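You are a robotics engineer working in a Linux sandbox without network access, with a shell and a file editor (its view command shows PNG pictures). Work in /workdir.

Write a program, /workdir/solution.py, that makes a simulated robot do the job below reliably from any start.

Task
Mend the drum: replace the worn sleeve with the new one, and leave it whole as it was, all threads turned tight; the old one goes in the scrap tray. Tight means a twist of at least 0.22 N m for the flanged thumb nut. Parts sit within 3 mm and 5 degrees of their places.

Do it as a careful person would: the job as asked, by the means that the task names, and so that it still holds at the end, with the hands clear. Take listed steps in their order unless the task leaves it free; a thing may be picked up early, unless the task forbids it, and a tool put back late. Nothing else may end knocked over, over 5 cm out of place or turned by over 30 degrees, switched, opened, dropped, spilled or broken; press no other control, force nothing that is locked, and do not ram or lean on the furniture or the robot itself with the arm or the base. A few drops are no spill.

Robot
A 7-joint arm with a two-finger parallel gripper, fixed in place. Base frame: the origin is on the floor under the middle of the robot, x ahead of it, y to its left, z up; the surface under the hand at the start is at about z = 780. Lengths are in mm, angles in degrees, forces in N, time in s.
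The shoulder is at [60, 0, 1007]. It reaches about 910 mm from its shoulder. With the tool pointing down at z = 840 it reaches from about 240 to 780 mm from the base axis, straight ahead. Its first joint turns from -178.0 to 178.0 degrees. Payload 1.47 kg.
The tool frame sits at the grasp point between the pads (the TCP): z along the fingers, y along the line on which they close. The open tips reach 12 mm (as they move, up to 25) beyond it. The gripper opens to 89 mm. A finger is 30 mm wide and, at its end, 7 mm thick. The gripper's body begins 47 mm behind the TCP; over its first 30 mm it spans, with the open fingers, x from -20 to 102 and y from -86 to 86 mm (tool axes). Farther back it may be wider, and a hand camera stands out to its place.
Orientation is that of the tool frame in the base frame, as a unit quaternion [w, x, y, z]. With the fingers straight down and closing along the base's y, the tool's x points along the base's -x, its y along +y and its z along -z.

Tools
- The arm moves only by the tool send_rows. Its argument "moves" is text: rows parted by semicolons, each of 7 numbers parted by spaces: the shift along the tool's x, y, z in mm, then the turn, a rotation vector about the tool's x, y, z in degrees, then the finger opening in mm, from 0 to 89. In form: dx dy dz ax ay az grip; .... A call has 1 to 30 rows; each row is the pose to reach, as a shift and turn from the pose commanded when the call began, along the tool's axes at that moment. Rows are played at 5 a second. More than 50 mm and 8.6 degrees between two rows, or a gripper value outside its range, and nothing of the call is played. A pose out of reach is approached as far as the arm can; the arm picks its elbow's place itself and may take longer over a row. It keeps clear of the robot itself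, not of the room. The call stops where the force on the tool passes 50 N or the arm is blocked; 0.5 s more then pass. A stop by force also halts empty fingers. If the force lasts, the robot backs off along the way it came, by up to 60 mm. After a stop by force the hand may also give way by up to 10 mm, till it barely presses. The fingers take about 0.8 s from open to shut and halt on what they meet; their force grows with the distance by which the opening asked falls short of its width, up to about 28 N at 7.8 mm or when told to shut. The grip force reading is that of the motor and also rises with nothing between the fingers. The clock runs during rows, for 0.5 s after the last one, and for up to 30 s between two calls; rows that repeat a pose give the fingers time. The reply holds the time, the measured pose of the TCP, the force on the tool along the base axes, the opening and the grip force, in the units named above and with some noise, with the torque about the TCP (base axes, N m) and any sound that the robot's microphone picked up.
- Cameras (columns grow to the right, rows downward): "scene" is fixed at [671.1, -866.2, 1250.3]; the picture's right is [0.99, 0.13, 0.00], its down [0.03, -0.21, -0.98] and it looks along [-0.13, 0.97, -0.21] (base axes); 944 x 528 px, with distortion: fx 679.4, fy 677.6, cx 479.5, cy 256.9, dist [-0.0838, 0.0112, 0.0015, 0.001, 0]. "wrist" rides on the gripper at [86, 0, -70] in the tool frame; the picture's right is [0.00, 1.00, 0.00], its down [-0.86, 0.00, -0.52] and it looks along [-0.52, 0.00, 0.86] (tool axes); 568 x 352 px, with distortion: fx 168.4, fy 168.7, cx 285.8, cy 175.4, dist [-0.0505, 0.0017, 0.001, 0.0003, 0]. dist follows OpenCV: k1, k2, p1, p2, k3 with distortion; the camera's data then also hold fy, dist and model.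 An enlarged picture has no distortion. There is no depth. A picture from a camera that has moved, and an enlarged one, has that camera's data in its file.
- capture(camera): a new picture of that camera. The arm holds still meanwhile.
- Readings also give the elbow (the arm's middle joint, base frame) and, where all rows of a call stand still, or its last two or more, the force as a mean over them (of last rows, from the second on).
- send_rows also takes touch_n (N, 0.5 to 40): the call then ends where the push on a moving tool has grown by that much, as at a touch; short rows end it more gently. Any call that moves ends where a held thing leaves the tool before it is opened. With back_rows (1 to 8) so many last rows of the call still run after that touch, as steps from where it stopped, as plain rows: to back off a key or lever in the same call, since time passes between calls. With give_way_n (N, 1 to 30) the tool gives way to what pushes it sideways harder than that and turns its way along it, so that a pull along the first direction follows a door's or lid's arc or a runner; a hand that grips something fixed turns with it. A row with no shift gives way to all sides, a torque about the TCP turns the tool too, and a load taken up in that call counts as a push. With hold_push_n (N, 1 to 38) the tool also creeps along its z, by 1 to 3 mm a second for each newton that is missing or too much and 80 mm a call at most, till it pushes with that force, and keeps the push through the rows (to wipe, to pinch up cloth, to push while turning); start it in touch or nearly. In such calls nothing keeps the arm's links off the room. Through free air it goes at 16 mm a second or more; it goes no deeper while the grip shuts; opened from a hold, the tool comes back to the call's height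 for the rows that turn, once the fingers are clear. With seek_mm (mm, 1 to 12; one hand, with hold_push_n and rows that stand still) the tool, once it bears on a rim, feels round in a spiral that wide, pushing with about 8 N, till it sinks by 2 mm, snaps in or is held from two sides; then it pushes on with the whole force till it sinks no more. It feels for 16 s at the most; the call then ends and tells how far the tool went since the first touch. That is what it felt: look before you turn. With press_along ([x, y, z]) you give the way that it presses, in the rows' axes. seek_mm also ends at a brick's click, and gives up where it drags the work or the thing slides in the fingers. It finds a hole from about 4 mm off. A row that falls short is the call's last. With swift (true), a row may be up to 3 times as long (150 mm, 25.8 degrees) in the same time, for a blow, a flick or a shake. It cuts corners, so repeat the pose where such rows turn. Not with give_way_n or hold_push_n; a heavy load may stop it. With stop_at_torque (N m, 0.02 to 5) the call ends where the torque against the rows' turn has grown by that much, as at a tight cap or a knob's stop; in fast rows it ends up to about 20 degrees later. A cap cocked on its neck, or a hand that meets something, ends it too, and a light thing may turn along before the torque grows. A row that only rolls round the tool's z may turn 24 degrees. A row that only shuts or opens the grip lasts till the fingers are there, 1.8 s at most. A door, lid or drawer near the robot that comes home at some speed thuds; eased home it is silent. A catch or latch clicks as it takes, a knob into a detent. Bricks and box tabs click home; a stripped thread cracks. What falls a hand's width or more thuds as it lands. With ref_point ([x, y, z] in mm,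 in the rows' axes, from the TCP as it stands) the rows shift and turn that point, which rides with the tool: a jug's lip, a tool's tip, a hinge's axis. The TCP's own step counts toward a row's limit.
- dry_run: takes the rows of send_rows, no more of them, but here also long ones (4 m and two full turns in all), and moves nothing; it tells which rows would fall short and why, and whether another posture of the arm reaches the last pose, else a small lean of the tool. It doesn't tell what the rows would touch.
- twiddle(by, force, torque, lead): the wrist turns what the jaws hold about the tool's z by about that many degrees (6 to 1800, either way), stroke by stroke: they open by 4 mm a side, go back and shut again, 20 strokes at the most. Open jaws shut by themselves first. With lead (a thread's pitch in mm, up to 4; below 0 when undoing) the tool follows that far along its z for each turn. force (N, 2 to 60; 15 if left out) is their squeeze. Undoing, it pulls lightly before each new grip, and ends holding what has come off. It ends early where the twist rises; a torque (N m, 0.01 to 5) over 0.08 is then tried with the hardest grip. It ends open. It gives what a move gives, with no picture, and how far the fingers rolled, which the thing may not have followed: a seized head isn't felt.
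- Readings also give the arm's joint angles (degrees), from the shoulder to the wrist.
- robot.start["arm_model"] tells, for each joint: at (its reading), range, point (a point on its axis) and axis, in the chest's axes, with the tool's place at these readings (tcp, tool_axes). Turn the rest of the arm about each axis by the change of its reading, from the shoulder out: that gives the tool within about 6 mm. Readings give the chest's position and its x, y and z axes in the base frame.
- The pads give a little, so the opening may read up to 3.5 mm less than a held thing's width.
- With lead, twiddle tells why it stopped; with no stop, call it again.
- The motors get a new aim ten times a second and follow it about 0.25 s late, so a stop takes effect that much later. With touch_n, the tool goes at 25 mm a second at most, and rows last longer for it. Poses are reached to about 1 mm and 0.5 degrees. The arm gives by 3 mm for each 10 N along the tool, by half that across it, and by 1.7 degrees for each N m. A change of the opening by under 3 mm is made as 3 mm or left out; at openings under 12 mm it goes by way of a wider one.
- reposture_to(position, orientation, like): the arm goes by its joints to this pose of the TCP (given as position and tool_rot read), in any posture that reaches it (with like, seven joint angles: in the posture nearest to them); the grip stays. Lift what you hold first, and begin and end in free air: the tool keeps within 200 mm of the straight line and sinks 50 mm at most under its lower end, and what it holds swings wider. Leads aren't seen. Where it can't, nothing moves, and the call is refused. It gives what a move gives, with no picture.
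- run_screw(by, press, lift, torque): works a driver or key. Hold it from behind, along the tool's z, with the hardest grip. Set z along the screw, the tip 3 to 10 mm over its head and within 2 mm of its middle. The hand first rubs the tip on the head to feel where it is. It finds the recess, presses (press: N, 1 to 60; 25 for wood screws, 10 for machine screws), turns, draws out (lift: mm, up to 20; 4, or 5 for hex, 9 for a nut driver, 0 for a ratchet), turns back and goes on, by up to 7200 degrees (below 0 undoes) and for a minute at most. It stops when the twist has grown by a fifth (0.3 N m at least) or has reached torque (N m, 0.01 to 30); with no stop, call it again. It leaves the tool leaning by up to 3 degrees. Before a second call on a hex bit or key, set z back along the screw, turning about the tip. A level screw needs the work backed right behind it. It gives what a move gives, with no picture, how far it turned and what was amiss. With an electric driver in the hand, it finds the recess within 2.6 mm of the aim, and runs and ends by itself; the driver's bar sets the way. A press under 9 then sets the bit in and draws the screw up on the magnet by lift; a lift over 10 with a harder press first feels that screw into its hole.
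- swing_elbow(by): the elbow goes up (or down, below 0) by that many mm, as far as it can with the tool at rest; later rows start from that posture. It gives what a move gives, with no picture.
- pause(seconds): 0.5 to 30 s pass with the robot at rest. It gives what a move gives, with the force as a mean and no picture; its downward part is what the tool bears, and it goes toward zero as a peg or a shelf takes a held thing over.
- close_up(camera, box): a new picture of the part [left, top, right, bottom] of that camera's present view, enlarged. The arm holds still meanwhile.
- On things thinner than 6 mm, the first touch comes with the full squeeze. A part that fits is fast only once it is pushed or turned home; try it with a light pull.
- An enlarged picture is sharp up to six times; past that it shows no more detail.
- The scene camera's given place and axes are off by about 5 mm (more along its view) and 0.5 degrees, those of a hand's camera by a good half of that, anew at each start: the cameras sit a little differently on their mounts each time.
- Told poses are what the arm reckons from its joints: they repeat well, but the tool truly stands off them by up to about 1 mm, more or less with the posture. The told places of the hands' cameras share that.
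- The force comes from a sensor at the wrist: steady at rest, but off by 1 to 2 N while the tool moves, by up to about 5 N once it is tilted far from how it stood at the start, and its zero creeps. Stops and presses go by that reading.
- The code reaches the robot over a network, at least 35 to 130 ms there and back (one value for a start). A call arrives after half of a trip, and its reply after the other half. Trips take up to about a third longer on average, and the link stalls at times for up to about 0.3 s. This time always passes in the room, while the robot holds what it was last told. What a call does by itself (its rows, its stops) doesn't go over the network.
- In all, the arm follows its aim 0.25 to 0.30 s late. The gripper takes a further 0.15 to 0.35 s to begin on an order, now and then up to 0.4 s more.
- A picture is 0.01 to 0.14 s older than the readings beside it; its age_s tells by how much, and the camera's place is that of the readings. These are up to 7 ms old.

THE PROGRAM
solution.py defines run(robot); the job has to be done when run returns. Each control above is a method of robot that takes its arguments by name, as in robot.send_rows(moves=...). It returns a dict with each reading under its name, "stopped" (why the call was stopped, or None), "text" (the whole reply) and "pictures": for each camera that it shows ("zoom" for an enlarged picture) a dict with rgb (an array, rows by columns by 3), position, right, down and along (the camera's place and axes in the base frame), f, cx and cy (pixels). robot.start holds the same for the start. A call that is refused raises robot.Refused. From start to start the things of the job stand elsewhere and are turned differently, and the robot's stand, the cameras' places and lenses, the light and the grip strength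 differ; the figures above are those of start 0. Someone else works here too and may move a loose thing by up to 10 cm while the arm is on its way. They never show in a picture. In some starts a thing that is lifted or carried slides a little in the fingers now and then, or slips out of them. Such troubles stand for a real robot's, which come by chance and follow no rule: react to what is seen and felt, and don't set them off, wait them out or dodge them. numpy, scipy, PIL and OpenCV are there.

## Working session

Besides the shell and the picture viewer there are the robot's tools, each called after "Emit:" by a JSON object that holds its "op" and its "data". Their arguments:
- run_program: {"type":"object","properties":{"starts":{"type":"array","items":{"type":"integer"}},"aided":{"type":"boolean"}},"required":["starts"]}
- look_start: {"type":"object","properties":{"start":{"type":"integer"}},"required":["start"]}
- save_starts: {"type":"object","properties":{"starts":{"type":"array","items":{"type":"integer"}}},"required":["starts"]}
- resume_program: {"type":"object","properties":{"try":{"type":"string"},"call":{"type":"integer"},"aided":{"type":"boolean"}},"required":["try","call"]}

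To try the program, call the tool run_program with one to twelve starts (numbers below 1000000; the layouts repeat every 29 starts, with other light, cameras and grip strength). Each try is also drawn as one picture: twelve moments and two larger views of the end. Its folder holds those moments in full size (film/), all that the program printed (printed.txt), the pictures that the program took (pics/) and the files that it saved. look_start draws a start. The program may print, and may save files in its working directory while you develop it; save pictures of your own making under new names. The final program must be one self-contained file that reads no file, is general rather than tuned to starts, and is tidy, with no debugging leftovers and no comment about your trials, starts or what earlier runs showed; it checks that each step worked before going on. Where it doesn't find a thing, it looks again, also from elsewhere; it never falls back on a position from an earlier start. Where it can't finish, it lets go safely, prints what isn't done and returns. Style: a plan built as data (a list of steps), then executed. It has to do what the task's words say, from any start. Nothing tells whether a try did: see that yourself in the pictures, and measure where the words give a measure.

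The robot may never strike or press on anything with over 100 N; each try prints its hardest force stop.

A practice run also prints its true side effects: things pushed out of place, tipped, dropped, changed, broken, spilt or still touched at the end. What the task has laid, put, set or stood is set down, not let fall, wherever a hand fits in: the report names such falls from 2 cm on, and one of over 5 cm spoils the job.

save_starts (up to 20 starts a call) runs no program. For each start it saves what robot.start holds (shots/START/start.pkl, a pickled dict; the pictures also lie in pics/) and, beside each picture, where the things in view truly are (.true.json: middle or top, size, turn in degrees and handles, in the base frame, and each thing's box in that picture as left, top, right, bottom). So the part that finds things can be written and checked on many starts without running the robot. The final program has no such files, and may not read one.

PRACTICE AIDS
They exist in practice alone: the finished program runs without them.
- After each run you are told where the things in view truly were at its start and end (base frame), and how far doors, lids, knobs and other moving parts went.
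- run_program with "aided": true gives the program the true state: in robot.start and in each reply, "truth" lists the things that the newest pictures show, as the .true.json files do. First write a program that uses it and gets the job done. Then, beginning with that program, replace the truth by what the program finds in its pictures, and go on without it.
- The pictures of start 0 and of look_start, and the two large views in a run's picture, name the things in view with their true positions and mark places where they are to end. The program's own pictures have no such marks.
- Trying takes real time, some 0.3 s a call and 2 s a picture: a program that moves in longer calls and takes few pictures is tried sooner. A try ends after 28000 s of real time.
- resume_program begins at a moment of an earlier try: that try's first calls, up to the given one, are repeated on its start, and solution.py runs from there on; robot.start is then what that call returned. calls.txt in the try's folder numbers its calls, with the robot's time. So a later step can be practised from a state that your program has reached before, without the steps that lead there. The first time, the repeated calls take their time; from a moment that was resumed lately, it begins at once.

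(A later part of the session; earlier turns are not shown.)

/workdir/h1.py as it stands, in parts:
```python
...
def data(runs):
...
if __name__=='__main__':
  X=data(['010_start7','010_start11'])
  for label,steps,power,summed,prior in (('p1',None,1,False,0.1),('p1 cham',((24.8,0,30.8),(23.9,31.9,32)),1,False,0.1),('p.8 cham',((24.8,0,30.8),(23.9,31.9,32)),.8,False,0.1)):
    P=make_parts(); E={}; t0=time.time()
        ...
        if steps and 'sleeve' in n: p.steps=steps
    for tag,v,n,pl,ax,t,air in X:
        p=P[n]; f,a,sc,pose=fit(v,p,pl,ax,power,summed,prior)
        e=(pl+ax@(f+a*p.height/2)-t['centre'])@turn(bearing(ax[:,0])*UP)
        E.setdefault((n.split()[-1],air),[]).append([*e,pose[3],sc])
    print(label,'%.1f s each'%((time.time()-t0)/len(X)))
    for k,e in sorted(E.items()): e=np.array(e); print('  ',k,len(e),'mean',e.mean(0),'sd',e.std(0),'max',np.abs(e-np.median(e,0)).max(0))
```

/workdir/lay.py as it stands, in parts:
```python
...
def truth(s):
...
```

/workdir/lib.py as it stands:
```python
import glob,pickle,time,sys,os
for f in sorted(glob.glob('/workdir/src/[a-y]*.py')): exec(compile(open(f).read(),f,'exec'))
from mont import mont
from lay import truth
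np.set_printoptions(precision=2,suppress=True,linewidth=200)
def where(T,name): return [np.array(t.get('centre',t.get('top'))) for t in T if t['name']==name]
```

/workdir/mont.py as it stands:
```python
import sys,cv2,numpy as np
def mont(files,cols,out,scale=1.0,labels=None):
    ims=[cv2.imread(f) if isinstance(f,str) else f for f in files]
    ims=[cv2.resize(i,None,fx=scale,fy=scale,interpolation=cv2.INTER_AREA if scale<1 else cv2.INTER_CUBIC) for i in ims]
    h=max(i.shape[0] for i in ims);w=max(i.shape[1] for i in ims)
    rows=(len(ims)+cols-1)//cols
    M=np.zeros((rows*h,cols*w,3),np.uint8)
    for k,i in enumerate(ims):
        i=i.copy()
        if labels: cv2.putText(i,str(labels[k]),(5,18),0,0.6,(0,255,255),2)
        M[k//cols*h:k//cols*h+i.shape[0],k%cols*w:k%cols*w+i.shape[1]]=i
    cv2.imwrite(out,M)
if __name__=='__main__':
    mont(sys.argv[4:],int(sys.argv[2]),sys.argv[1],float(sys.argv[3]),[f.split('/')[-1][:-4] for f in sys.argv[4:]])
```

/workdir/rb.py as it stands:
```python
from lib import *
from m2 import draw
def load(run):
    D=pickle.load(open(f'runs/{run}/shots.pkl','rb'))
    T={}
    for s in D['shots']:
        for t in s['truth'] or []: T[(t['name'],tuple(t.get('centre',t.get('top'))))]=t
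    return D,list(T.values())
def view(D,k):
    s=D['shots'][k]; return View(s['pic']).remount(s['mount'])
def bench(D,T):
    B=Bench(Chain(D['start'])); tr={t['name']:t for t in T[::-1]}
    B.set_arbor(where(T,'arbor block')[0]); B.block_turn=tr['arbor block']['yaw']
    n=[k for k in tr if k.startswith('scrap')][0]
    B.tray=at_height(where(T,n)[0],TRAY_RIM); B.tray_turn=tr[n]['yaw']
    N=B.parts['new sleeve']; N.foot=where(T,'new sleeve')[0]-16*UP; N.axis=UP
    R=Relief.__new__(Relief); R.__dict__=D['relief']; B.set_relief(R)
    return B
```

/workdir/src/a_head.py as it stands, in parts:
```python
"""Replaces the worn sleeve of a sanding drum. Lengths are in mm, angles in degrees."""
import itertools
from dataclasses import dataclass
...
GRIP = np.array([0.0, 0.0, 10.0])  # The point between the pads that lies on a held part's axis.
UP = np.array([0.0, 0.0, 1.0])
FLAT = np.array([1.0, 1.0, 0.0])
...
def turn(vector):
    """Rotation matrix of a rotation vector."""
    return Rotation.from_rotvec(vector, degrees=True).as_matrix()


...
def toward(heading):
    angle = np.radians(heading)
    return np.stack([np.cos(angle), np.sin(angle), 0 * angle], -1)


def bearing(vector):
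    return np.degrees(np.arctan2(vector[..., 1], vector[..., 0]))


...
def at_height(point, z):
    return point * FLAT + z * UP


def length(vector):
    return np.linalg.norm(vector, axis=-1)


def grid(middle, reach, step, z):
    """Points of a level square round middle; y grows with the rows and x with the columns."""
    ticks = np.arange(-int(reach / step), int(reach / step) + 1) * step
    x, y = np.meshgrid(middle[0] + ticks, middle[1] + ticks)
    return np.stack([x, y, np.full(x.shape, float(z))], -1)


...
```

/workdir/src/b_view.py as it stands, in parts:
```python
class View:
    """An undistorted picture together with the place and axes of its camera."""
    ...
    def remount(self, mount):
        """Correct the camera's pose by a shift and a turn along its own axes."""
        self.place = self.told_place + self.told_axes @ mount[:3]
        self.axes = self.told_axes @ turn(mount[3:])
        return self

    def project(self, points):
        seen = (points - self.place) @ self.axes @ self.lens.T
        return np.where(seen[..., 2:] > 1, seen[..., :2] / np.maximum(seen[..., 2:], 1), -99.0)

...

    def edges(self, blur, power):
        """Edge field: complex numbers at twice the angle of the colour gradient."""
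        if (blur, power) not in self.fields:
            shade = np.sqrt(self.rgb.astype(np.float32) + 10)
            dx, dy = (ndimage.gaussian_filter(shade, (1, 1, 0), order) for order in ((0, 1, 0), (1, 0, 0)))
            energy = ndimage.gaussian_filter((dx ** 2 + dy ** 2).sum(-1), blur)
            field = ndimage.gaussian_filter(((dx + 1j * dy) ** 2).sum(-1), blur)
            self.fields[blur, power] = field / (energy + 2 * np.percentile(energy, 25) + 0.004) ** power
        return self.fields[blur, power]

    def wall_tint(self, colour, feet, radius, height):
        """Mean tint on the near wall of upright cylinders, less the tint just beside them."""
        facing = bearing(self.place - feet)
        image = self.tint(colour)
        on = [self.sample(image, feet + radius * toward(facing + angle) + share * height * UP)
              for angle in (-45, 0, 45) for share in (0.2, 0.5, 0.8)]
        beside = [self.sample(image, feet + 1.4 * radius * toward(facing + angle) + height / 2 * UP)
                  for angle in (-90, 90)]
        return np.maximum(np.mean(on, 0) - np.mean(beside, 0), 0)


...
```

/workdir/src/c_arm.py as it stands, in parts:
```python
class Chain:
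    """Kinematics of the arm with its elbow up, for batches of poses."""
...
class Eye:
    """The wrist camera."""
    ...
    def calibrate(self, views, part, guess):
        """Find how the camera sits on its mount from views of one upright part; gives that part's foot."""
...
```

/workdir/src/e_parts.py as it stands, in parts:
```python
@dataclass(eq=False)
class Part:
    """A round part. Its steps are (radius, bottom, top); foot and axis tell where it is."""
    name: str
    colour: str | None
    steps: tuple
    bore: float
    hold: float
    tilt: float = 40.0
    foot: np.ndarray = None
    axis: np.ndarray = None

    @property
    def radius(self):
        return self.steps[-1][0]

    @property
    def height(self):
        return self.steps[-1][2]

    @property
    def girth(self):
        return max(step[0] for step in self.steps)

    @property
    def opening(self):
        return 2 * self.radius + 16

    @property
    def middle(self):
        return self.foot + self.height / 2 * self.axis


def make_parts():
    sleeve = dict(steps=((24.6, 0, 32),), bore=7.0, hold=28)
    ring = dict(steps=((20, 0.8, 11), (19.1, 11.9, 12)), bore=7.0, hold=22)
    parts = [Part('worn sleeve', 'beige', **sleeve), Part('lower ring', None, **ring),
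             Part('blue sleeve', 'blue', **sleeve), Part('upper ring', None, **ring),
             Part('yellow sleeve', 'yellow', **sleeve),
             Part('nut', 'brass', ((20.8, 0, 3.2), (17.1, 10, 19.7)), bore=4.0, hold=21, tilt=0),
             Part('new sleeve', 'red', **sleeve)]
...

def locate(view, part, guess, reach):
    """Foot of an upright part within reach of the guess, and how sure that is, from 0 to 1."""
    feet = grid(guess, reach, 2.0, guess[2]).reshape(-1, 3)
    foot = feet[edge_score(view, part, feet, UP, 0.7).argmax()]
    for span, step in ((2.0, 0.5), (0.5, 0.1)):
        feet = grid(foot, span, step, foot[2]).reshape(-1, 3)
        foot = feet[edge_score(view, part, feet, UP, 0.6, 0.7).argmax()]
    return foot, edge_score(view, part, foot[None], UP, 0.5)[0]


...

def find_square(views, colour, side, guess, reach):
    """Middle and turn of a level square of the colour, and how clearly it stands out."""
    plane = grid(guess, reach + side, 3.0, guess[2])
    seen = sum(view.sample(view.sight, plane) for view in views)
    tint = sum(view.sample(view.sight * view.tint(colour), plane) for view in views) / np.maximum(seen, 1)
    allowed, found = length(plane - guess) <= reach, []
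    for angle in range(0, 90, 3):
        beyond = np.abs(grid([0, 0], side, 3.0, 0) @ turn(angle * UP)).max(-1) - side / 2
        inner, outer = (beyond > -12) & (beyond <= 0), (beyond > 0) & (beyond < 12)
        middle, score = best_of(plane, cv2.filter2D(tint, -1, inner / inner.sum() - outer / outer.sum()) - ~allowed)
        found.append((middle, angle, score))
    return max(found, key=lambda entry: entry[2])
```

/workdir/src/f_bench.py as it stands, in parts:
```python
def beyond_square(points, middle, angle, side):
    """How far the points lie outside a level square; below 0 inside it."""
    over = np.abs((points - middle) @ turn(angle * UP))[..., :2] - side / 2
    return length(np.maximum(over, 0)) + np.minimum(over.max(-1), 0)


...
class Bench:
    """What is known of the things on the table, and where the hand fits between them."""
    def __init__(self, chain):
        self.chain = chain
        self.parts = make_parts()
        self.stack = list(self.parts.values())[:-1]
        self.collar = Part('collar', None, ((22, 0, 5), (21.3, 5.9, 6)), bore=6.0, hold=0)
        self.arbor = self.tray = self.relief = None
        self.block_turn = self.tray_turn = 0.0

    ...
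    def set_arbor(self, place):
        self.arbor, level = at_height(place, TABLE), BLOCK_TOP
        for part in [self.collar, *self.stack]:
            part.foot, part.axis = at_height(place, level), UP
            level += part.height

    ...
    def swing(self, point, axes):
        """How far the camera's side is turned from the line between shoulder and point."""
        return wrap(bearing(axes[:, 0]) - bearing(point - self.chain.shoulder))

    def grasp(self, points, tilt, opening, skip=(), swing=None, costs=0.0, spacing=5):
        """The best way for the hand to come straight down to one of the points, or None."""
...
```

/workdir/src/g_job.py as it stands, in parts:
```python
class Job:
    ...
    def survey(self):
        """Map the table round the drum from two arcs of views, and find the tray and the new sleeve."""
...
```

View /workdir/v/a.png

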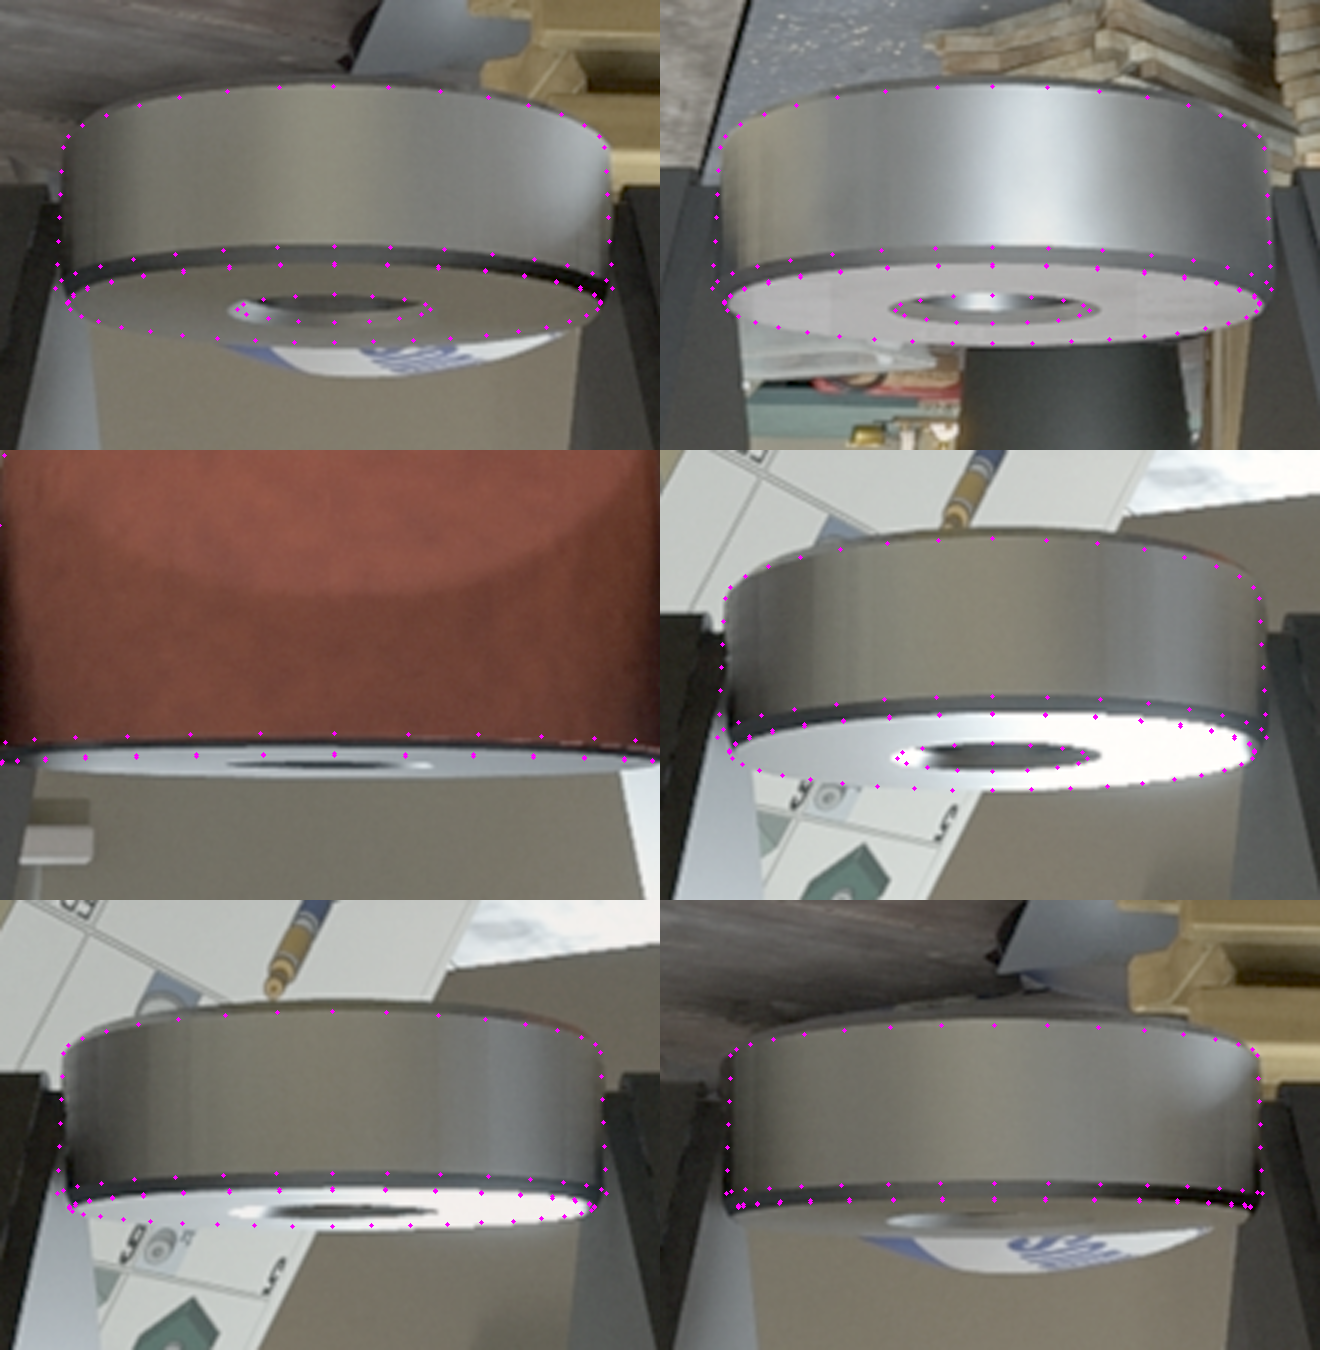

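```bash
cd /workdir && python3 - <<'E'
s=open('src/e_parts.py').read()
a=s.index('@dataclass'); b=s.index('def locate(')
s='''@dataclass(eq=False)
class Part:
    """A round part. Its rims are (radius, height); foot and axis tell where it is."""
    name: str
    colour: str | None
    rims: tuple
    radius: float
    bore: float
    hold: float
    tilt: float = 40.0
    foot: np.ndarray = None
    axis: np.ndarray = None

    @property
    def height(self):
        return self.rims[-1][1]

    @property
    def girth(self):
        return max(self.rims)[0]

    @property
    def opening(self):
        return 2 * self.radius + 15

    @property
    def middle(self):
        return self.foot + self.height / 2 * self.axis


def make_parts():
    sleeve = dict(rims=((24.7, 0), (24.7, 30.9), (23.9, 32)), radius=25, bore=7, hold=28)
    ring = dict(rims=((19.1, 0), (20, 0.9), (20, 11.1), (19.1, 12)), radius=20, bore=7, hold=22)
    nut = dict(rims=((20.8, 0), (20.8, 3.2), (17.1, 10), (17.1, 19.7)), radius=17, bore=4, hold=21, tilt=0)
    parts = [Part('worn sleeve', 'beige', **sleeve), Part('lower ring', None, **ring),
             Part('blue sleeve', 'blue', **sleeve), Part('upper ring', None, **ring),
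             Part('yellow sleeve', 'yellow', **sleeve), Part('nut', 'brass', **nut),
             Part('new sleeve', 'red', **sleeve)]
    return {part.name: part for part in parts}


def outline(part, feet, axes, eye):
    """Points and directions of a part's edges for many poses, and which of them face the eye."""
    feet, axes = feet[:, None], np.broadcast_to(axes, feet.shape)[:, None]
    level = np.sum((eye - feet) * axes, -1, keepdims=True)
    out = eye - feet - level * axes
    away = np.maximum(length(out)[..., None], 1e-6)
    near = out / away
    side = np.cross(axes, near)
    points, directions, shown = [], [], []

    def circle(radius, z, count, wall):
        angle = np.linspace(0, 2 * np.pi, count, endpoint=False)[:, None]
        points.append(feet + z * axes + radius * (np.cos(angle) * near + np.sin(angle) * side))
        directions.append((np.cos(angle) * side - np.sin(angle) * near) * 2 * np.pi * radius / count)
        face = (z == part.height) & (level > z) | (z == 0) & (level < 0)
        shown.append(face | wall & (np.cos(angle) * away > radius))

    for rim in part.rims:
        circle(*rim, 36, True)
    circle(part.bore, np.where(level > 0, part.height, 0), 16, False)
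    for (radius, bottom), (upper, top) in itertools.pairwise(part.rims):
        cosine = np.minimum(radius / away, 1)
        for sign in (-1, 1) if radius == upper else ():
            rim = feet + radius * (cosine * near + sign * np.sqrt(1 - cosine ** 2) * side)
            points.append(rim + np.linspace(bottom, top, 7)[1:-1, None] * axes)
            directions.append(np.broadcast_to(axes * (top - bottom) / 5, points[-1].shape))
            shown.append(np.repeat(cosine < 1, 5, 1))
    return np.concatenate(points, 1), np.concatenate(directions, 1), np.concatenate(shown, 1)[..., 0]


def edge_score(view, part, feet, axes, slack, power=1.0, doubt=0.0):
    """How well the picture's edges follow the part's outline, for many poses: up to 1 with power 1.

    doubt is a length of middling edge that is counted in, so that poses gain by explaining more edges.
    """
    pixels_per_mm = view.lens[0, 0] / max(np.median((feet - view.place) @ view.axes[:, 2]), 50)
    field = view.edges(round(max(slack * pixels_per_mm, 0.6), 1), power)
    axes, scores = np.broadcast_to(axes, feet.shape), []
    for first in range(0, len(feet), 2000):
        points, directions, shown = outline(part, feet[first:first + 2000], axes[first:first + 2000], view.place)
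        pixels = view.project(points)
        run = (view.project(points + directions) - pixels) @ [1, 1j]
        found = ndimage.map_coordinates(field, [pixels[..., 1], pixels[..., 0]], order=1)
        weight = shown * np.abs(run) / pixels_per_mm + 1e-9
        match = -np.real(found * np.exp(-2j * np.angle(run)))
        scores.append((np.sum(match * weight, 1) + MID * doubt) / (weight.sum(1) + doubt))
    return np.concatenate(scores)


'''+s[b:]
open('src/e_parts.py','w').write(s)
s=open('h1.py').read()
a=s.index("  for label,steps"); b=s.index("    for tag,v,n")
s=s[:a]+'''  import lib
  for power,summed,prior,mid in ((1,0,0.1,0),(1,100,0.07,0.3),(1,100,0.07,0.5),(0.9,100,0.07,0.3)):
    P=make_parts(); E={}; t0=time.time(); lib.MID=mid; label=(power,summed,prior,mid)
'''+s[b:]
s=s.replace("for k,e in sorted(E.items()):","for k,e in sorted(E.items())[2:]:")
open('h1.py','w').write(s)
E
python3 h1.py
```

```text
(1, 0, 0.1, 0) 0.4 s each
   ('ring', False) 7 mean [-3.81  0.04 -2.14 -6.5   0.82] sd [2.27 0.27 1.76 4.29 0.03] max [4.73 0.54 3.05 9.5  0.06]
   ('ring', True) 13 mean [-2.59  0.15 -1.56 -6.5   0.86] sd [1.38 0.54 1.19 3.68 0.03] max [2.97 1.03 2.33 9.   0.05]
   ('sleeve', False) 10 mean [-0.46  0.24  0.43 -1.8   0.83] sd [0.31 0.32 0.37 0.33 0.09] max [0.68 0.55 0.88 0.75 0.27]
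   ('sleeve', True) 12 mean [-0.16  0.19  0.86 -0.75  0.89] sd [0.7  0.44 0.41 0.72 0.03] max [1.39 1.02 0.98 1.25 0.06]
(1, 100, 0.07, 0.3) 0.3 s each
   ('ring', False) 7 mean [-4.4   0.1  -2.28 -6.43  0.82] sd [2.58 0.17 1.83 4.25 0.03] max [5.72 0.25 3.39 9.   0.06]
   ('ring', True) 13 mean [-2.6   0.15 -1.56 -6.5   0.86] sd [1.4  0.54 1.19 3.68 0.03] max [2.97 1.03 2.33 9.   0.05]
   ('sleeve', False) 10 mean [-0.57  0.21  0.44 -1.6   0.83] sd [0.37 0.36 0.41 0.37 0.08] max [0.76 0.72 0.72 0.5  0.27]
   ('sleeve', True) 12 mean [-0.2   0.17  0.86 -0.75  0.89] sd [0.69 0.45 0.41 0.72 0.03] max [1.39 1.02 0.98 1.25 0.06]
(1, 100, 0.07, 0.5) 0.3 s each
   ('ring', False) 7 mean [-4.34  0.1  -2.26 -6.43  0.82] sd [2.57 0.17 1.82 4.25 0.03] max [5.72 0.25 3.39 9.   0.06]
   ('ring', True) 13 mean [-2.6   0.15 -1.56 -6.5   0.86] sd [1.4  0.54 1.19 3.68 0.03] max [2.97 1.03 2.33 9.   0.05]
   ('sleeve', False) 10 mean [-0.61  0.2   0.44 -1.6   0.83] sd [0.39 0.36 0.41 0.37 0.08] max [0.77 0.67 0.68 0.5  0.27]
   ('sleeve', True) 12 mean [-0.2   0.17  0.86 -0.75  0.89] sd [0.69 0.45 0.41 0.72 0.03] max [1.39 1.02 0.98 1.25 0.06]
(0.9, 100, 0.07, 0.3) 0.4 s each
   ('ring', False) 7 mean [-4.54  0.07 -2.28 -6.36  0.82] sd [2.52 0.19 1.76 4.21 0.03] max [5.22 0.25 3.24 9.   0.06]
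   ('ring', True) 13 mean [-2.02  0.16 -1.11 -5.27  0.85] sd [1.84 0.47 1.54 4.49 0.03] max [3.3  0.88 3.13 9.   0.05]
   ('sleeve', False) 10 mean [-0.04  0.19  0.64 -1.45  0.81] sd [0.78 0.36 0.53 0.57 0.09] max [1.93 0.65 0.92 1.5  0.27]
   ('sleeve', True) 12 mean [ 0.31  0.15  0.84 -1.25  0.88] sd [0.88 0.46 0.41 0.52 0.03] max [2.02 1.1  0.76 1.   0.07]
```

```bash
cd /workdir && python3 - <<'E'
s=open('src/e_parts.py').read()
s=s.replace('''        face = (z == part.height) & (level > z) | (z == 0) & (level < 0)
        shown.append(face | wall & (np.cos(angle) * away > radius))
''','''        over_face = (z == part.height) * (level - z) - (z == 0) * level
        face = np.clip((2 * radius * over_face / away - F0) / F1, 0, 1)
        shown.append(np.maximum(face, wall & (np.cos(angle) * away > radius)))
''')
s=s.replace("scores.append((np.sum(match * weight, 1) + MID * doubt) / (weight.sum(1) + doubt))","scores.append(np.sum((match - doubt) * weight, 1) / (1 if doubt else weight.sum(1)))")
s=s.replace("weight = shown * np.abs(run) / pixels_per_mm + 1e-9","weight = shown * np.abs(run) * ((points - view.place) @ view.axes[:, 2]) + 1e-9")
open('src/e_parts.py','w').write(s)
s=open('h1.py').read()
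a=s.index("  for power,summed"); b=s.index("    for tag,v,n")
s=s[:a]+'''  old=View.edges
  def ridge(self, blur, power):
        if (blur, 'r') not in self.fields:
            shade = np.sqrt(self.rgb.astype(np.float32) + 10)
            dx, dy = (ndimage.gaussian_filter(shade, (1, 1, 0), order) for order in ((0, 1, 0), (1, 0, 0)))
            f = ndimage.gaussian_filter(((dx + 1j * dy) ** 2).sum(-1), 0.7); m=np.abs(f); a=np.angle(f)/2
            yy,xx=np.indices(m.shape)
            nb=np.maximum(*[ndimage.map_coordinates(m,[yy+k*np.sin(a),xx+k*np.cos(a)],order=1) for k in (-1.5,1.5)])
            f=f/(m+4*np.percentile(m,25)+0.004)*(m>nb)
            self.fields[blur,'r']=ndimage.gaussian_filter(f,blur)*max(blur*2.5/1.5,1)
        return self.fields[blur,'r']
  for e,power,summed,prior,f0,f1 in ((old,1,0.4,0.1,0.5,1.5),(old,0.8,0.3,0.1,0.5,1.5),(ridge,1,0.1,0.1,0.3,1),(ridge,1,0.25,0.1,0.5,1.5)):
    P=make_parts(); E={}; t0=time.time(); lib.F0=f0; lib.F1=f1; View.edges=e; label=(e.__name__,power,summed,prior,f0,f1)
'''+s[b:]
s=s.replace("pose[3],sc]","pose[3]+(t['tilt'] if t['tilt']>1 else 0),sc]")
open('h1.py','w').write(s)
E
python3 h1.py
```

```text
('edges', 1, 0.4, 0.1, 0.5, 1.5) 0.5 s each
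   ('ring', False) 7 mean [-4.16  0.12 -1.28 -3.57  0.81] sd [2.55 0.34 1.55 3.46 0.02] max [4.02 0.6  2.27 6.   0.04]
   ('ring', True) 13 mean [-2.21  0.15  0.12  0.12  0.83] sd [1.48 0.45 0.64 0.62 0.02] max [2.68 0.85 1.6  1.5  0.03]
   ('sleeve', False) 10 mean [-0.68  0.26  0.82 -0.2   0.8 ] sd [0.6  0.45 0.43 0.9  0.1 ] max [0.96 0.87 0.78 2.5  0.33]
   ('sleeve', True) 12 mean [-0.48  0.16  1.06  0.67  0.87] sd [1.01 0.45 0.61 0.75 0.02] max [1.99 0.96 1.98 2.5  0.04]
('edges', 0.8, 0.3, 0.1, 0.5, 1.5) 0.5 s each
   ('ring', False) 7 mean [-3.86  0.12 -1.13 -3.36  0.8 ] sd [2.24 0.34 1.43 3.26 0.02] max [3.54 0.59 2.27 6.   0.03]
   ('ring', True) 13 mean [-1.41  0.12  0.35  0.38  0.81] sd [1.28 0.43 0.58 0.29 0.02] max [2.11 0.76 1.41 0.5  0.04]
   ('sleeve', False) 10 mean [-0.62  0.19  0.73  0.    0.75] sd [0.77 0.39 0.54 1.   0.11] max [1.3  0.67 1.09 2.75 0.32]
   ('sleeve', True) 12 mean [-0.29  0.2   0.93  0.46  0.85] sd [0.94 0.38 0.63 0.72 0.05] max [2.36 0.8  2.2  2.   0.1 ]
('ridge', 1, 0.1, 0.1, 0.3, 1) 0.7 s each
   ('ring', False) 7 mean [-0.53 -0.01  0.66  0.36  0.61] sd [0.97 0.44 0.35 0.23 0.07] max [1.97 0.73 0.72 0.5  0.13]
   ('ring', True) 13 mean [-0.07 -0.02  0.57  0.27  0.72] sd [0.69 0.55 0.48 0.25 0.05] max [1.35 1.32 1.16 0.5  0.13]
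   ('sleeve', False) 10 mean [-0.82  0.23  0.7   0.2   0.63] sd [1.09 0.49 0.5  0.51 0.11] max [1.83 0.87 1.18 1.   0.28]
   ('sleeve', True) 12 mean [-0.43  0.21  0.73  0.38  0.67] sd [1.14 0.37 0.72 0.92 0.05] max [3.25 0.84 2.39 2.5  0.1 ]
('ridge', 1, 0.25, 0.1, 0.5, 1.5) 0.4 s each
   ('ring', False) 7 mean [-1.3  -0.13  0.35 -0.21  0.6 ] sd [2.19 0.38 0.64 1.56 0.07] max [5.92 0.73 1.45 4.5  0.15]
   ('ring', True) 13 mean [-0.17 -0.01  0.56  0.31  0.73] sd [0.6  0.56 0.49 0.24 0.05] max [1.31 1.32 1.16 0.5  0.12]
   ('sleeve', False) 10 mean [-0.48  0.29  0.71 -0.4   0.64] sd [1.38 0.47 0.56 1.07 0.1 ] max [2.45 0.83 1.2  2.25 0.26]
   ('sleeve', True) 12 mean [0.08 0.11 1.11 0.96 0.66] sd [1.94 0.44 1.47 2.17 0.05] max [5.9  0.86 4.81 7.   0.11]
```

```bash
cd /workdir && python3 - <<'E'
s=open('src/b_view.py').read()
a=s.index('    def edges('); b=s.index('    def wall_tint')
s=s[:a]+'''    @functools.cached_property
    def gradient(self):
        """The colour gradient as complex numbers at twice its angle, and its energy."""
        shade = np.sqrt(self.rgb.astype(np.float32) + 10)
        dx, dy = (ndimage.gaussian_filter(shade, (1, 1, 0), order) for order in ((0, 1, 0), (1, 0, 0)))
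        return ((dx + 1j * dy) ** 2).sum(-1), (dx ** 2 + dy ** 2).sum(-1)

    @functools.cached_property
    def crests(self):
        """The gradient along the very crests of the edges, of about unit size."""
        field = ndimage.gaussian_filter(self.gradient[0], 0.7)
        size, angle = np.abs(field), np.angle(field) / 2
        beside = [ndimage.map_coordinates(size, np.indices(size.shape) + way * np.array([np.sin(angle), np.cos(angle)]), order=1)
                  for way in (-1.5, 1.5)]
        return field / (size + 4 * np.percentile(size, 25) + 0.004) * (size > np.maximum(*beside))

    def edges(self, blur, sharp):
        """The gradient, evened out so that faint edges count nearly as much as strong ones."""
        if (blur, sharp) not in self.fields:
            if sharp:
                self.fields[blur, sharp] = ndimage.gaussian_filter(self.crests, blur) * blur / 0.6
            else:
                field, energy = (ndimage.gaussian_filter(image, blur) for image in self.gradient)
                self.fields[blur, sharp] = field / (energy + 2 * np.percentile(energy, 25) + 0.004)
        return self.fields[blur, sharp]

'''+s[b:]
open('src/b_view.py','w').write(s)
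s=open('src/a_head.py').read().replace('import itertools','import functools\nimport itertools');open('src/a_head.py','w').write(s)
s=open('src/e_parts.py').read()
s=s.replace("np.clip((2 * radius * over_face / away - F0) / F1, 0, 1)","np.clip(2 * radius * over_face / away - 0.3, 0, 1)")
a=s.index('def edge_score'); b=s.index('def find_square')
s=s[:a]+'''def edge_score(view, part, feet, axes, slack, sharp=False, summed=False):
    """How well the picture's edges follow the part's outline, for many poses: up to 1 unless summed."""
    pixels_per_mm = view.lens[0, 0] / max(np.median((feet - view.place) @ view.axes[:, 2]), 50)
    field = view.edges(round(max(slack * pixels_per_mm, 0.6), 1), sharp)
    axes, scores = np.broadcast_to(axes, feet.shape), []
    for first in range(0, len(feet), 2000):
        points, directions, shown = outline(part, feet[first:first + 2000], axes[first:first + 2000], view.place)
        pixels = view.project(points)
        run = (view.project(points + directions) - pixels) @ [1, 1j]
        found = ndimage.map_coordinates(field, [pixels[..., 1], pixels[..., 0]], order=1)
        weight = shown * np.abs(run) * length(points - view.place) + 1e-9
        match = -np.real(found * np.exp(-2j * np.angle(run)))
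        scores.append(np.sum((match - 0.08) * weight, 1) if summed else np.average(match, 1, weight))
    return np.concatenate(scores)


def locate(view, part, guess, reach):
    """Foot of an upright part within reach of the guess, and how sure that is, from 0 to 1."""
    feet = grid(guess, reach, 2.0, guess[2]).reshape(-1, 3)
    foot = feet[edge_score(view, part, feet, UP, 0.7).argmax()]
    for span, step in ((2.0, 0.5), (0.5, 0.1)):
        feet = grid(foot, span, step, foot[2]).reshape(-1, 3)
        foot = feet[edge_score(view, part, feet, UP, 0.6, sharp=True).argmax()]
    return foot, edge_score(view, part, foot[None], UP, 0.5)[0]


def locate_in_hand(view, part, grip, axes):
    """How the part sits off its upright place at the grip point: a shift, a tip about the tool's y, and a score."""
    pose, frame = np.zeros(4), turn(bearing(axes[:, 0]) * UP)
    for spans, counts, slack in (((10, 0, 12, 24), (11, 1, 25, 13), 0.6), ((3, 1, 1, 4), (9, 5, 7, 9), 0.35),
                                 ((0.8, 0.2, 0.3, 1.5), (7, 3, 5, 7), 0.25)):
        poses = pose + list(itertools.product(*(np.linspace(-s, s, n) for s, n in zip(spans, counts))))
        directions = turn(np.outer(poses[:, 3], frame[:, 1])) @ UP
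        feet = grip + poses[:, :3] @ frame.T - (part.hold - part.height / 2) * UP - part.height / 2 * directions
        likely = 1 - length(poses / [100, 1000, 150, 250])
        best = (edge_score(view, part, feet, directions, slack, sharp=True, summed=True) * likely).argmax()
        pose, foot, axis = poses[best], feet[best], directions[best]
    return foot, axis, edge_score(view, part, foot[None], axis, 0.4)[0]


'''+s[b:]
open('src/e_parts.py','w').write(s)
s=open('src/f_bench.py').read()
s=s.replace("Part('collar', None, ((22, 0, 5), (21.3, 5.9, 6)), bore=6.0, hold=0)","Part('collar', None, ((22, 0), (22, 5), (21.3, 6)), radius=22, bore=6, hold=0)")
open('src/f_bench.py','w').write(s)
E
cat > h2.py <<'E'
from h1 import *
X=data(['010_start7','010_start11']); P=make_parts()
def fits(): return [(v,P[n],*locate_in_hand(v,P[n],pl+ax@GRIP,ax),t,ax) for tag,v,n,pl,ax,t,air in X if 'sleeve' in n]
x=np.array([24.7,24.7,30.9,23.9,7.])
def setr(x):
    for n,p in P.items():
        if 'sleeve' in n: p.rims=((x[1],0),(x[1],x[2]),(x[3],32)); p.bore=x[4]
for it in range(3):
    setr(x); F=fits()
    e=np.array([[*(f+a*16-t['centre'])@turn(bearing(ax[:,0])*UP),np.degrees(a@toward(bearing(ax[:,0]))),sc] for v,p,f,a,sc,t,ax in F]); print(x,e.mean(0),e.std(0),np.abs(e-e.mean(0)).max(0))
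    for k in (1,2,3,4):
        c=x[k]+np.arange(-1,1.01,.1); S=[]
        for x[k] in c: setr(x); S.append(np.mean([edge_score(v,p,f[None],a,.2,True)[0] for v,p,f,a,*_ in F]))
        x[k]=c[np.argmax(S)]
    print(max(S))
E
python3 h2.py
```

```text
[24.7 24.7 30.9 23.9  7. ] [-0.75  0.24  0.74  0.7   0.76] [1.19 0.4  0.71 1.09 0.09] [3.37 0.84 2.2  4.29 0.3 ]
0.5445818849741376
[24.7 24.7 31.9 23.2  6. ] [-0.96  0.21  0.6   0.52  0.85] [0.68 0.39 0.36 0.38 0.09] [1.73 0.81 1.01 0.98 0.37]
0.5943807918288461
[24.7 24.7 32.  23.6  5. ] [-1.09  0.24  0.54  0.5   0.84] [0.73 0.41 0.35 0.43 0.1 ] [1.6  0.93 1.03 1.   0.37]
0.6146793909686024
```

```bash
cd /workdir && sed -i 's/rims=((24.7, 0), (24.7, 30.9), (23.9, 32)), radius=25, bore=7,/rims=((24.7, 0), (24.7, 31.9), (23.6, 32)), radius=25, bore=6.7,/' src/e_parts.py && cat > h3.py <<'E'
from rb import *
from types import SimpleNamespace as NS
import lib
P=make_parts()
for rims in (((24.7, 0), (24.7, 31.9), (23.6, 32)),((24.7, 0), (24.7, 32), (23.6, 32)),((24.7, 0), (24.7, 32))):
  P['yellow sleeve'].rims=rims; o=[]
  for f in sorted(glob.glob('runs/009_*/survey.pkl')):
    D=pickle.load(open(f,'rb')); c=where(D['start']['truth'],'arbor block')[0]
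    V=[View(v['pic']) for v in D['views'] if v['tag'] in('high','cal','lean')]
    e=NS(mount=np.zeros(6)); part=P['yellow sleeve']
    g=Eye.calibrate(e,V,part,at_height(c,898)+[5,3,0])
    r=np.array([[*(lambda a:(*(a[0]-g)[:2],a[1]))(locate(v.remount(e.mount),part,g,4))] for v in V])
    o.append([*(g-c)[:2],np.sqrt((r[:,:2]**2).mean()),np.abs(r[:,:2]).max(),r[:,2].min(),e.mount[2]])
  o=np.array(o); print(rims,len(V),o.mean(0),o.std(0),np.abs(o).max(0))
E
python3 h3.py
```

```text
((24.7, 0), (24.7, 31.9), (23.6, 32)) 4 [ 0.19  0.23  0.34  0.79  0.7  -0.5 ] [0.59 0.73 0.43 1.2  0.03 4.12] [1.32 1.41 1.72 4.7  0.72 8.7 ]
((24.7, 0), (24.7, 32), (23.6, 32)) 4 [ 0.12  0.29  0.17  0.31  0.65 -0.3 ] [0.57 0.66 0.07 0.13 0.02 3.76] [1.17 1.37 0.32 0.5  0.67 6.36]
((24.7, 0), (24.7, 32)) 4 [0.06 0.36 0.13 0.2  0.66 0.03] [0.55 0.68 0.04 0.08 0.02 3.62] [0.98 1.51 0.23 0.4  0.68 6.45]
```

```bash
cd /workdir && sed -i 's/rims=((24.7, 0), (24.7, 31.9), (23.6, 32))/rims=((24.7, 0), (24.7, 32))/' src/e_parts.py && cat > h2.py <<'E'
from h1 import *
X=data(sys.argv[1:]); P=make_parts(); E={}
for tag,v,n,pl,ax,t,air in X:
    p=P[n]; f,a,sc=locate_in_hand(v,p,pl+ax@GRIP,ax); h=bearing(ax[:,0])
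    E.setdefault((n.split()[-1],air),[]).append([*(f+a*p.height/2-t['centre'])@turn(h*UP),abs(np.degrees(np.arcsin(a@toward(h))))-t['tilt'],sc])
for k,e in sorted(E.items()): e=np.array(e); print('  ',k,len(e),'mean',e.mean(0),'sd',e.std(0),'max',np.abs(e-np.median(e,0)).max(0))
E
python3 h2.py 010_start7 010_start11
```

```text
   ('nut', False) 2 mean [-0.35 -0.08  0.12  0.    0.7 ] sd [0.28 0.36 0.78 0.5  0.  ] max [0.28 0.36 0.78 0.5  0.  ]
   ('nut', True) 2 mean [-0.03 -0.25 -0.27  0.25  0.72] sd [0.13 0.01 0.02 0.25 0.03] max [0.13 0.01 0.02 0.25 0.03]
   ('ring', False) 7 mean [-0.78 -0.04 -0.32  3.    0.68] sd [0.64 0.39 2.21 7.56 0.09] max [ 1.28  0.81  6.16 21.5   0.13]
   ('ring', True) 13 mean [-0.25  0.06  0.55 -0.46  0.79] sd [0.88 0.56 0.51 0.46 0.03] max [2.38 1.47 1.2  1.   0.07]
   ('sleeve', False) 10 mean [-1.42  0.24  0.5   0.6   0.78] sd [0.75 0.47 0.29 0.3  0.14] max [1.52 0.99 0.58 0.5  0.42]
   ('sleeve', True) 12 mean [-0.83  0.23  0.59  0.33  0.87] sd [0.62 0.34 0.38 0.62 0.03] max [1.41 0.84 1.05 1.5  0.08]
```

```bash
cd /workdir && cat > t1.py <<'E'
from rb import *
from types import SimpleNamespace as NS
import m2
def tb(s):
    T=truth(s); st=pickle.load(open(f'shots/{s}/start.pkl','rb')); B=Bench(Chain(st)); tr={t['name']:t for t in T}
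    B.set_arbor(where(T,'arbor block')[0]); B.block_turn=tr['arbor block']['yaw']
    n=where(T,'new sleeve')
    if not n: return None
    return B,n[0]
for s in range(29):
    r=tb(s)
    if r: 
        B,n=r; print(s,'%.0f/%.0f'%(beyond_square(n,B.arbor,B.block_turn,120)-25,length((n-B.chain.shoulder)*FLAT)),end='; ')
print()
D,T=load('010_start11'); B=bench(D,T); N=B.parts['new sleeve']
for op in (65,58):
 for low in (7,16,25.5):
  o=[]
  for tilt in (40,30,20,10,-10,-15,-20,-30,-40):
    lv=low+13*np.cos(np.radians(tilt))+15*abs(np.sin(np.radians(tilt)))
    g=B.grasp(N.foot+lv*UP,tilt,op,(N,))
    o.append('%d:'%tilt+('-' if g is None else '%d/%.1f/%d'%(B.swing(g.point,g.axes),g.room,g.cost)))
  print(op,low,*o)
E
python3 t1.py
```

```text
0 93/679; 1 34/614; 2 155/569; 3 120/654; 4 6/605; 5 2/697; 6 39/683; 7 -33/531; 8 16/606; 9 17/675; 10 138/594; 11 4/734; 12 -33/624; 13 10/644; 14 32/622; 15 64/439; 16 163/798; 17 4/732; 18 34/630; 19 85/494; 20 -37/644; 21 28/620; 22 1/727; 23 48/736; 24 24/518; 25 51/565; 26 4/653; 27 77/605; 28 47/659; 
65 7 40:- 30:- 20:- 10:- -10:- -15:- -20:- -30:- -40:-
65 16 40:- 30:- 20:- 10:- -10:- -15:- -20:- -30:- -40:-
65 25.5 40:- 30:- 20:- 10:- -10:- -15:- -20:- -30:- -40:-
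58 7 40:- 30:- 20:- 10:- -10:- -15:- -20:- -30:- -40:-
58 16 40:- 30:- 20:- 10:- -10:- -15:- -20:- -30:- -40:-
58 25.5 40:- 30:- 20:- 10:- -10:- -15:- -20:- -30:- -40:-
```

```bash
cd /workdir && cat > t1.py <<'E'
from rb import *
D,T=load('010_start11'); B=bench(D,T); N=B.parts['new sleeve']
H=(B.distance==0).sum(0)*5; c=B.relief.cells
i,j=np.round((N.foot-c[0,0])[1::-1]/5).astype(int)
print(c[i,j-24:j+14:2,0].round())
for k in range(i-12,i+20,2): print('%4d'%c[k,0,1],' '.join('%3d'%v for v in H[k,j-24:j+14:2]),'|',' '.join('%3d'%v for v in B.relief.height[k,j-24:j+14:2]))
E
python3 t1.py
```

```text
[666. 676. 686. 696. 706. 716. 726. 736. 746. 756. 766. 776. 786. 796. 806. 816. 826. 836. 846.]
  36   0   0   0   0   0   0   0   0   0   0   0   0   0   0   0   0   0   0   0 |  28  33  33  33  33  28  28  28  28  28  18   8   3   3   3   3   3   3   8
  46   0   0   0   0   0   0   0   0   0   0   0   0   0   0   0   0   0   0   0 |  33  33 133 143 138  48  28  28  28  28  13   3   3   3   3   3   3   3   3
  56   0   0   0   0   0   0   0   0   0   0   0   0   0   0   0   0   0   0   0 |  33 143 158 168 168 153 148  28  28  28  13   8   8   8   8   3   3   8   3
  66   0   0   0   0   0   0   0   0   0   0   0   0   0   0   0   0   0   0   0 |  33 143 163 168 168 163 148  28  28  28  23  18  23  18   8   8   3   3   3
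  76   0   0   0   0   0   0   0   0   0   0   0   0   0   0   0   0   0   0   0 |  33 143 163 168 168 163 133  28  28  28  33  38  33  33  23   8   3   3   3
  86   0   0   0   0   0   0   0   0   0   0   0   0   0   0   0   0   0   0   0 |  33  38 158 168 168 158  28  28  28  28  33  38  38  33  28   8   3   3   3
  96   0   0   0   0   0   0   0   0   0   0   0   0   0   0   0   0   0   0   0 |  28  33  43 153 148 148  33  28  28  28  33  38  38  38  28   8   8   3   3
 106   0   0   0   0   0   0   0   0   0   0   0   0   0   0   0   0   0   0   0 |  28  28  28  38  38  33  33  28  28  28  28  33  38  38  28   8   8   8   3
 116   0   0   0   0   0   0   0   0   0   0   0   0   0   0   0   0   0   0   0 |  28  28  28  28  33  33  28  28  28  28  23  33  33  33  28   8   8   3   3
 126   0   0   0   0   0   0   0   0   0   0   0   0   0   0   0   0   0   0   0 |  28  28  28  28  28  28  28  28  28  23  18   8  13  23  13   8   8   8   8
 136   0   0   0   0   0   0   0   0   0   0   0   0   0   0   0   0   0   0   0 |  23  28  28  23  23  23  23  23  23  23  13   3   8   8   8   8   3   8   8
 146   0   0   0   0   0   0   0   0   0   0   0   0   0   0   0   0   0   0   0 |  13  13  13   8  13  13  13  13  13  13   8   8   8   8   3   8   8   8   3
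 156   0   0   0   0   0   0   0   0   0   0   0   0   0   0   0   0   0   0   0 |  13  13  13  13  13  13  13  13   8   8   8   8   8   8   8   8   8   3   3
 166   0   0   0   0   0   0   0   0   0   0   0   0   0   0   0   0   0   0   0 |  18  18  18  18  18  18  18  13  13  13  13  13  13  13   8   8   8   3   8
 176  40  40  40  40   0  40  40   0   0   0   0   0   0   0   0   0   0   0   0 |  28  28  28  23  18  28  28  18  13  13  13  13  13  18   8   8   8   8   8
 186  70  70  70  70  70  70  70  60  45   0   0   0  45  50   0   0   0   0   0 |  53  53  58  58  53  58  58  48  28  18  13  13  33  38  18  13   8   8   8
```

```bash
cd /workdir && cat > t1.py <<'E'
from rb import *
D,T=load('010_start11'); B=bench(D,T); N=B.parts['new sleeve']
for p in B.stack: p.foot=None
B.stack=[]
for op in (65,58):
 for low in (7,16,25.5):
  o=[]
  for tilt in (40,30,20,10,-10,-15,-20,-30,-40):
    lv=low+13*np.cos(np.radians(tilt))+15*abs(np.sin(np.radians(tilt)))
    g=B.grasp(N.foot+lv*UP,tilt,op,(N,))
    o.append('%d:'%tilt+('-' if g is None else '%d/%.1f/%d'%(B.swing(g.point,g.axes),g.room,g.cost)))
  print(op,low,*o)
E
python3 t1.py
```

```text
65 7 40:- 30:- 20:- 10:- -10:- -15:-10/4.5/133 -20:- -30:- -40:-
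65 16 40:- 30:- 20:- 10:- -10:- -15:-15/5.1/116 -20:- -30:- -40:-
65 25.5 40:- 30:-125/11.0/54 20:140/11.1/54 10:- -10:- -15:-15/12.0/50 -20:-50/11.1/53 -30:-40/11.0/54 -40:-
58 7 40:- 30:- 20:- 10:- -10:- -15:-10/4.5/133 -20:- -30:- -40:-
58 16 40:- 30:145/5.3/113 20:- 10:- -10:- -15:-15/5.1/116 -20:- -30:-35/6.0/99 -40:-
58 25.5 40:- 30:-125/7.7/77 20:135/7.5/79 10:- -10:- -15:-15/12.0/50 -20:-40/7.5/79 -30:-40/9.6/62 -40:-
```

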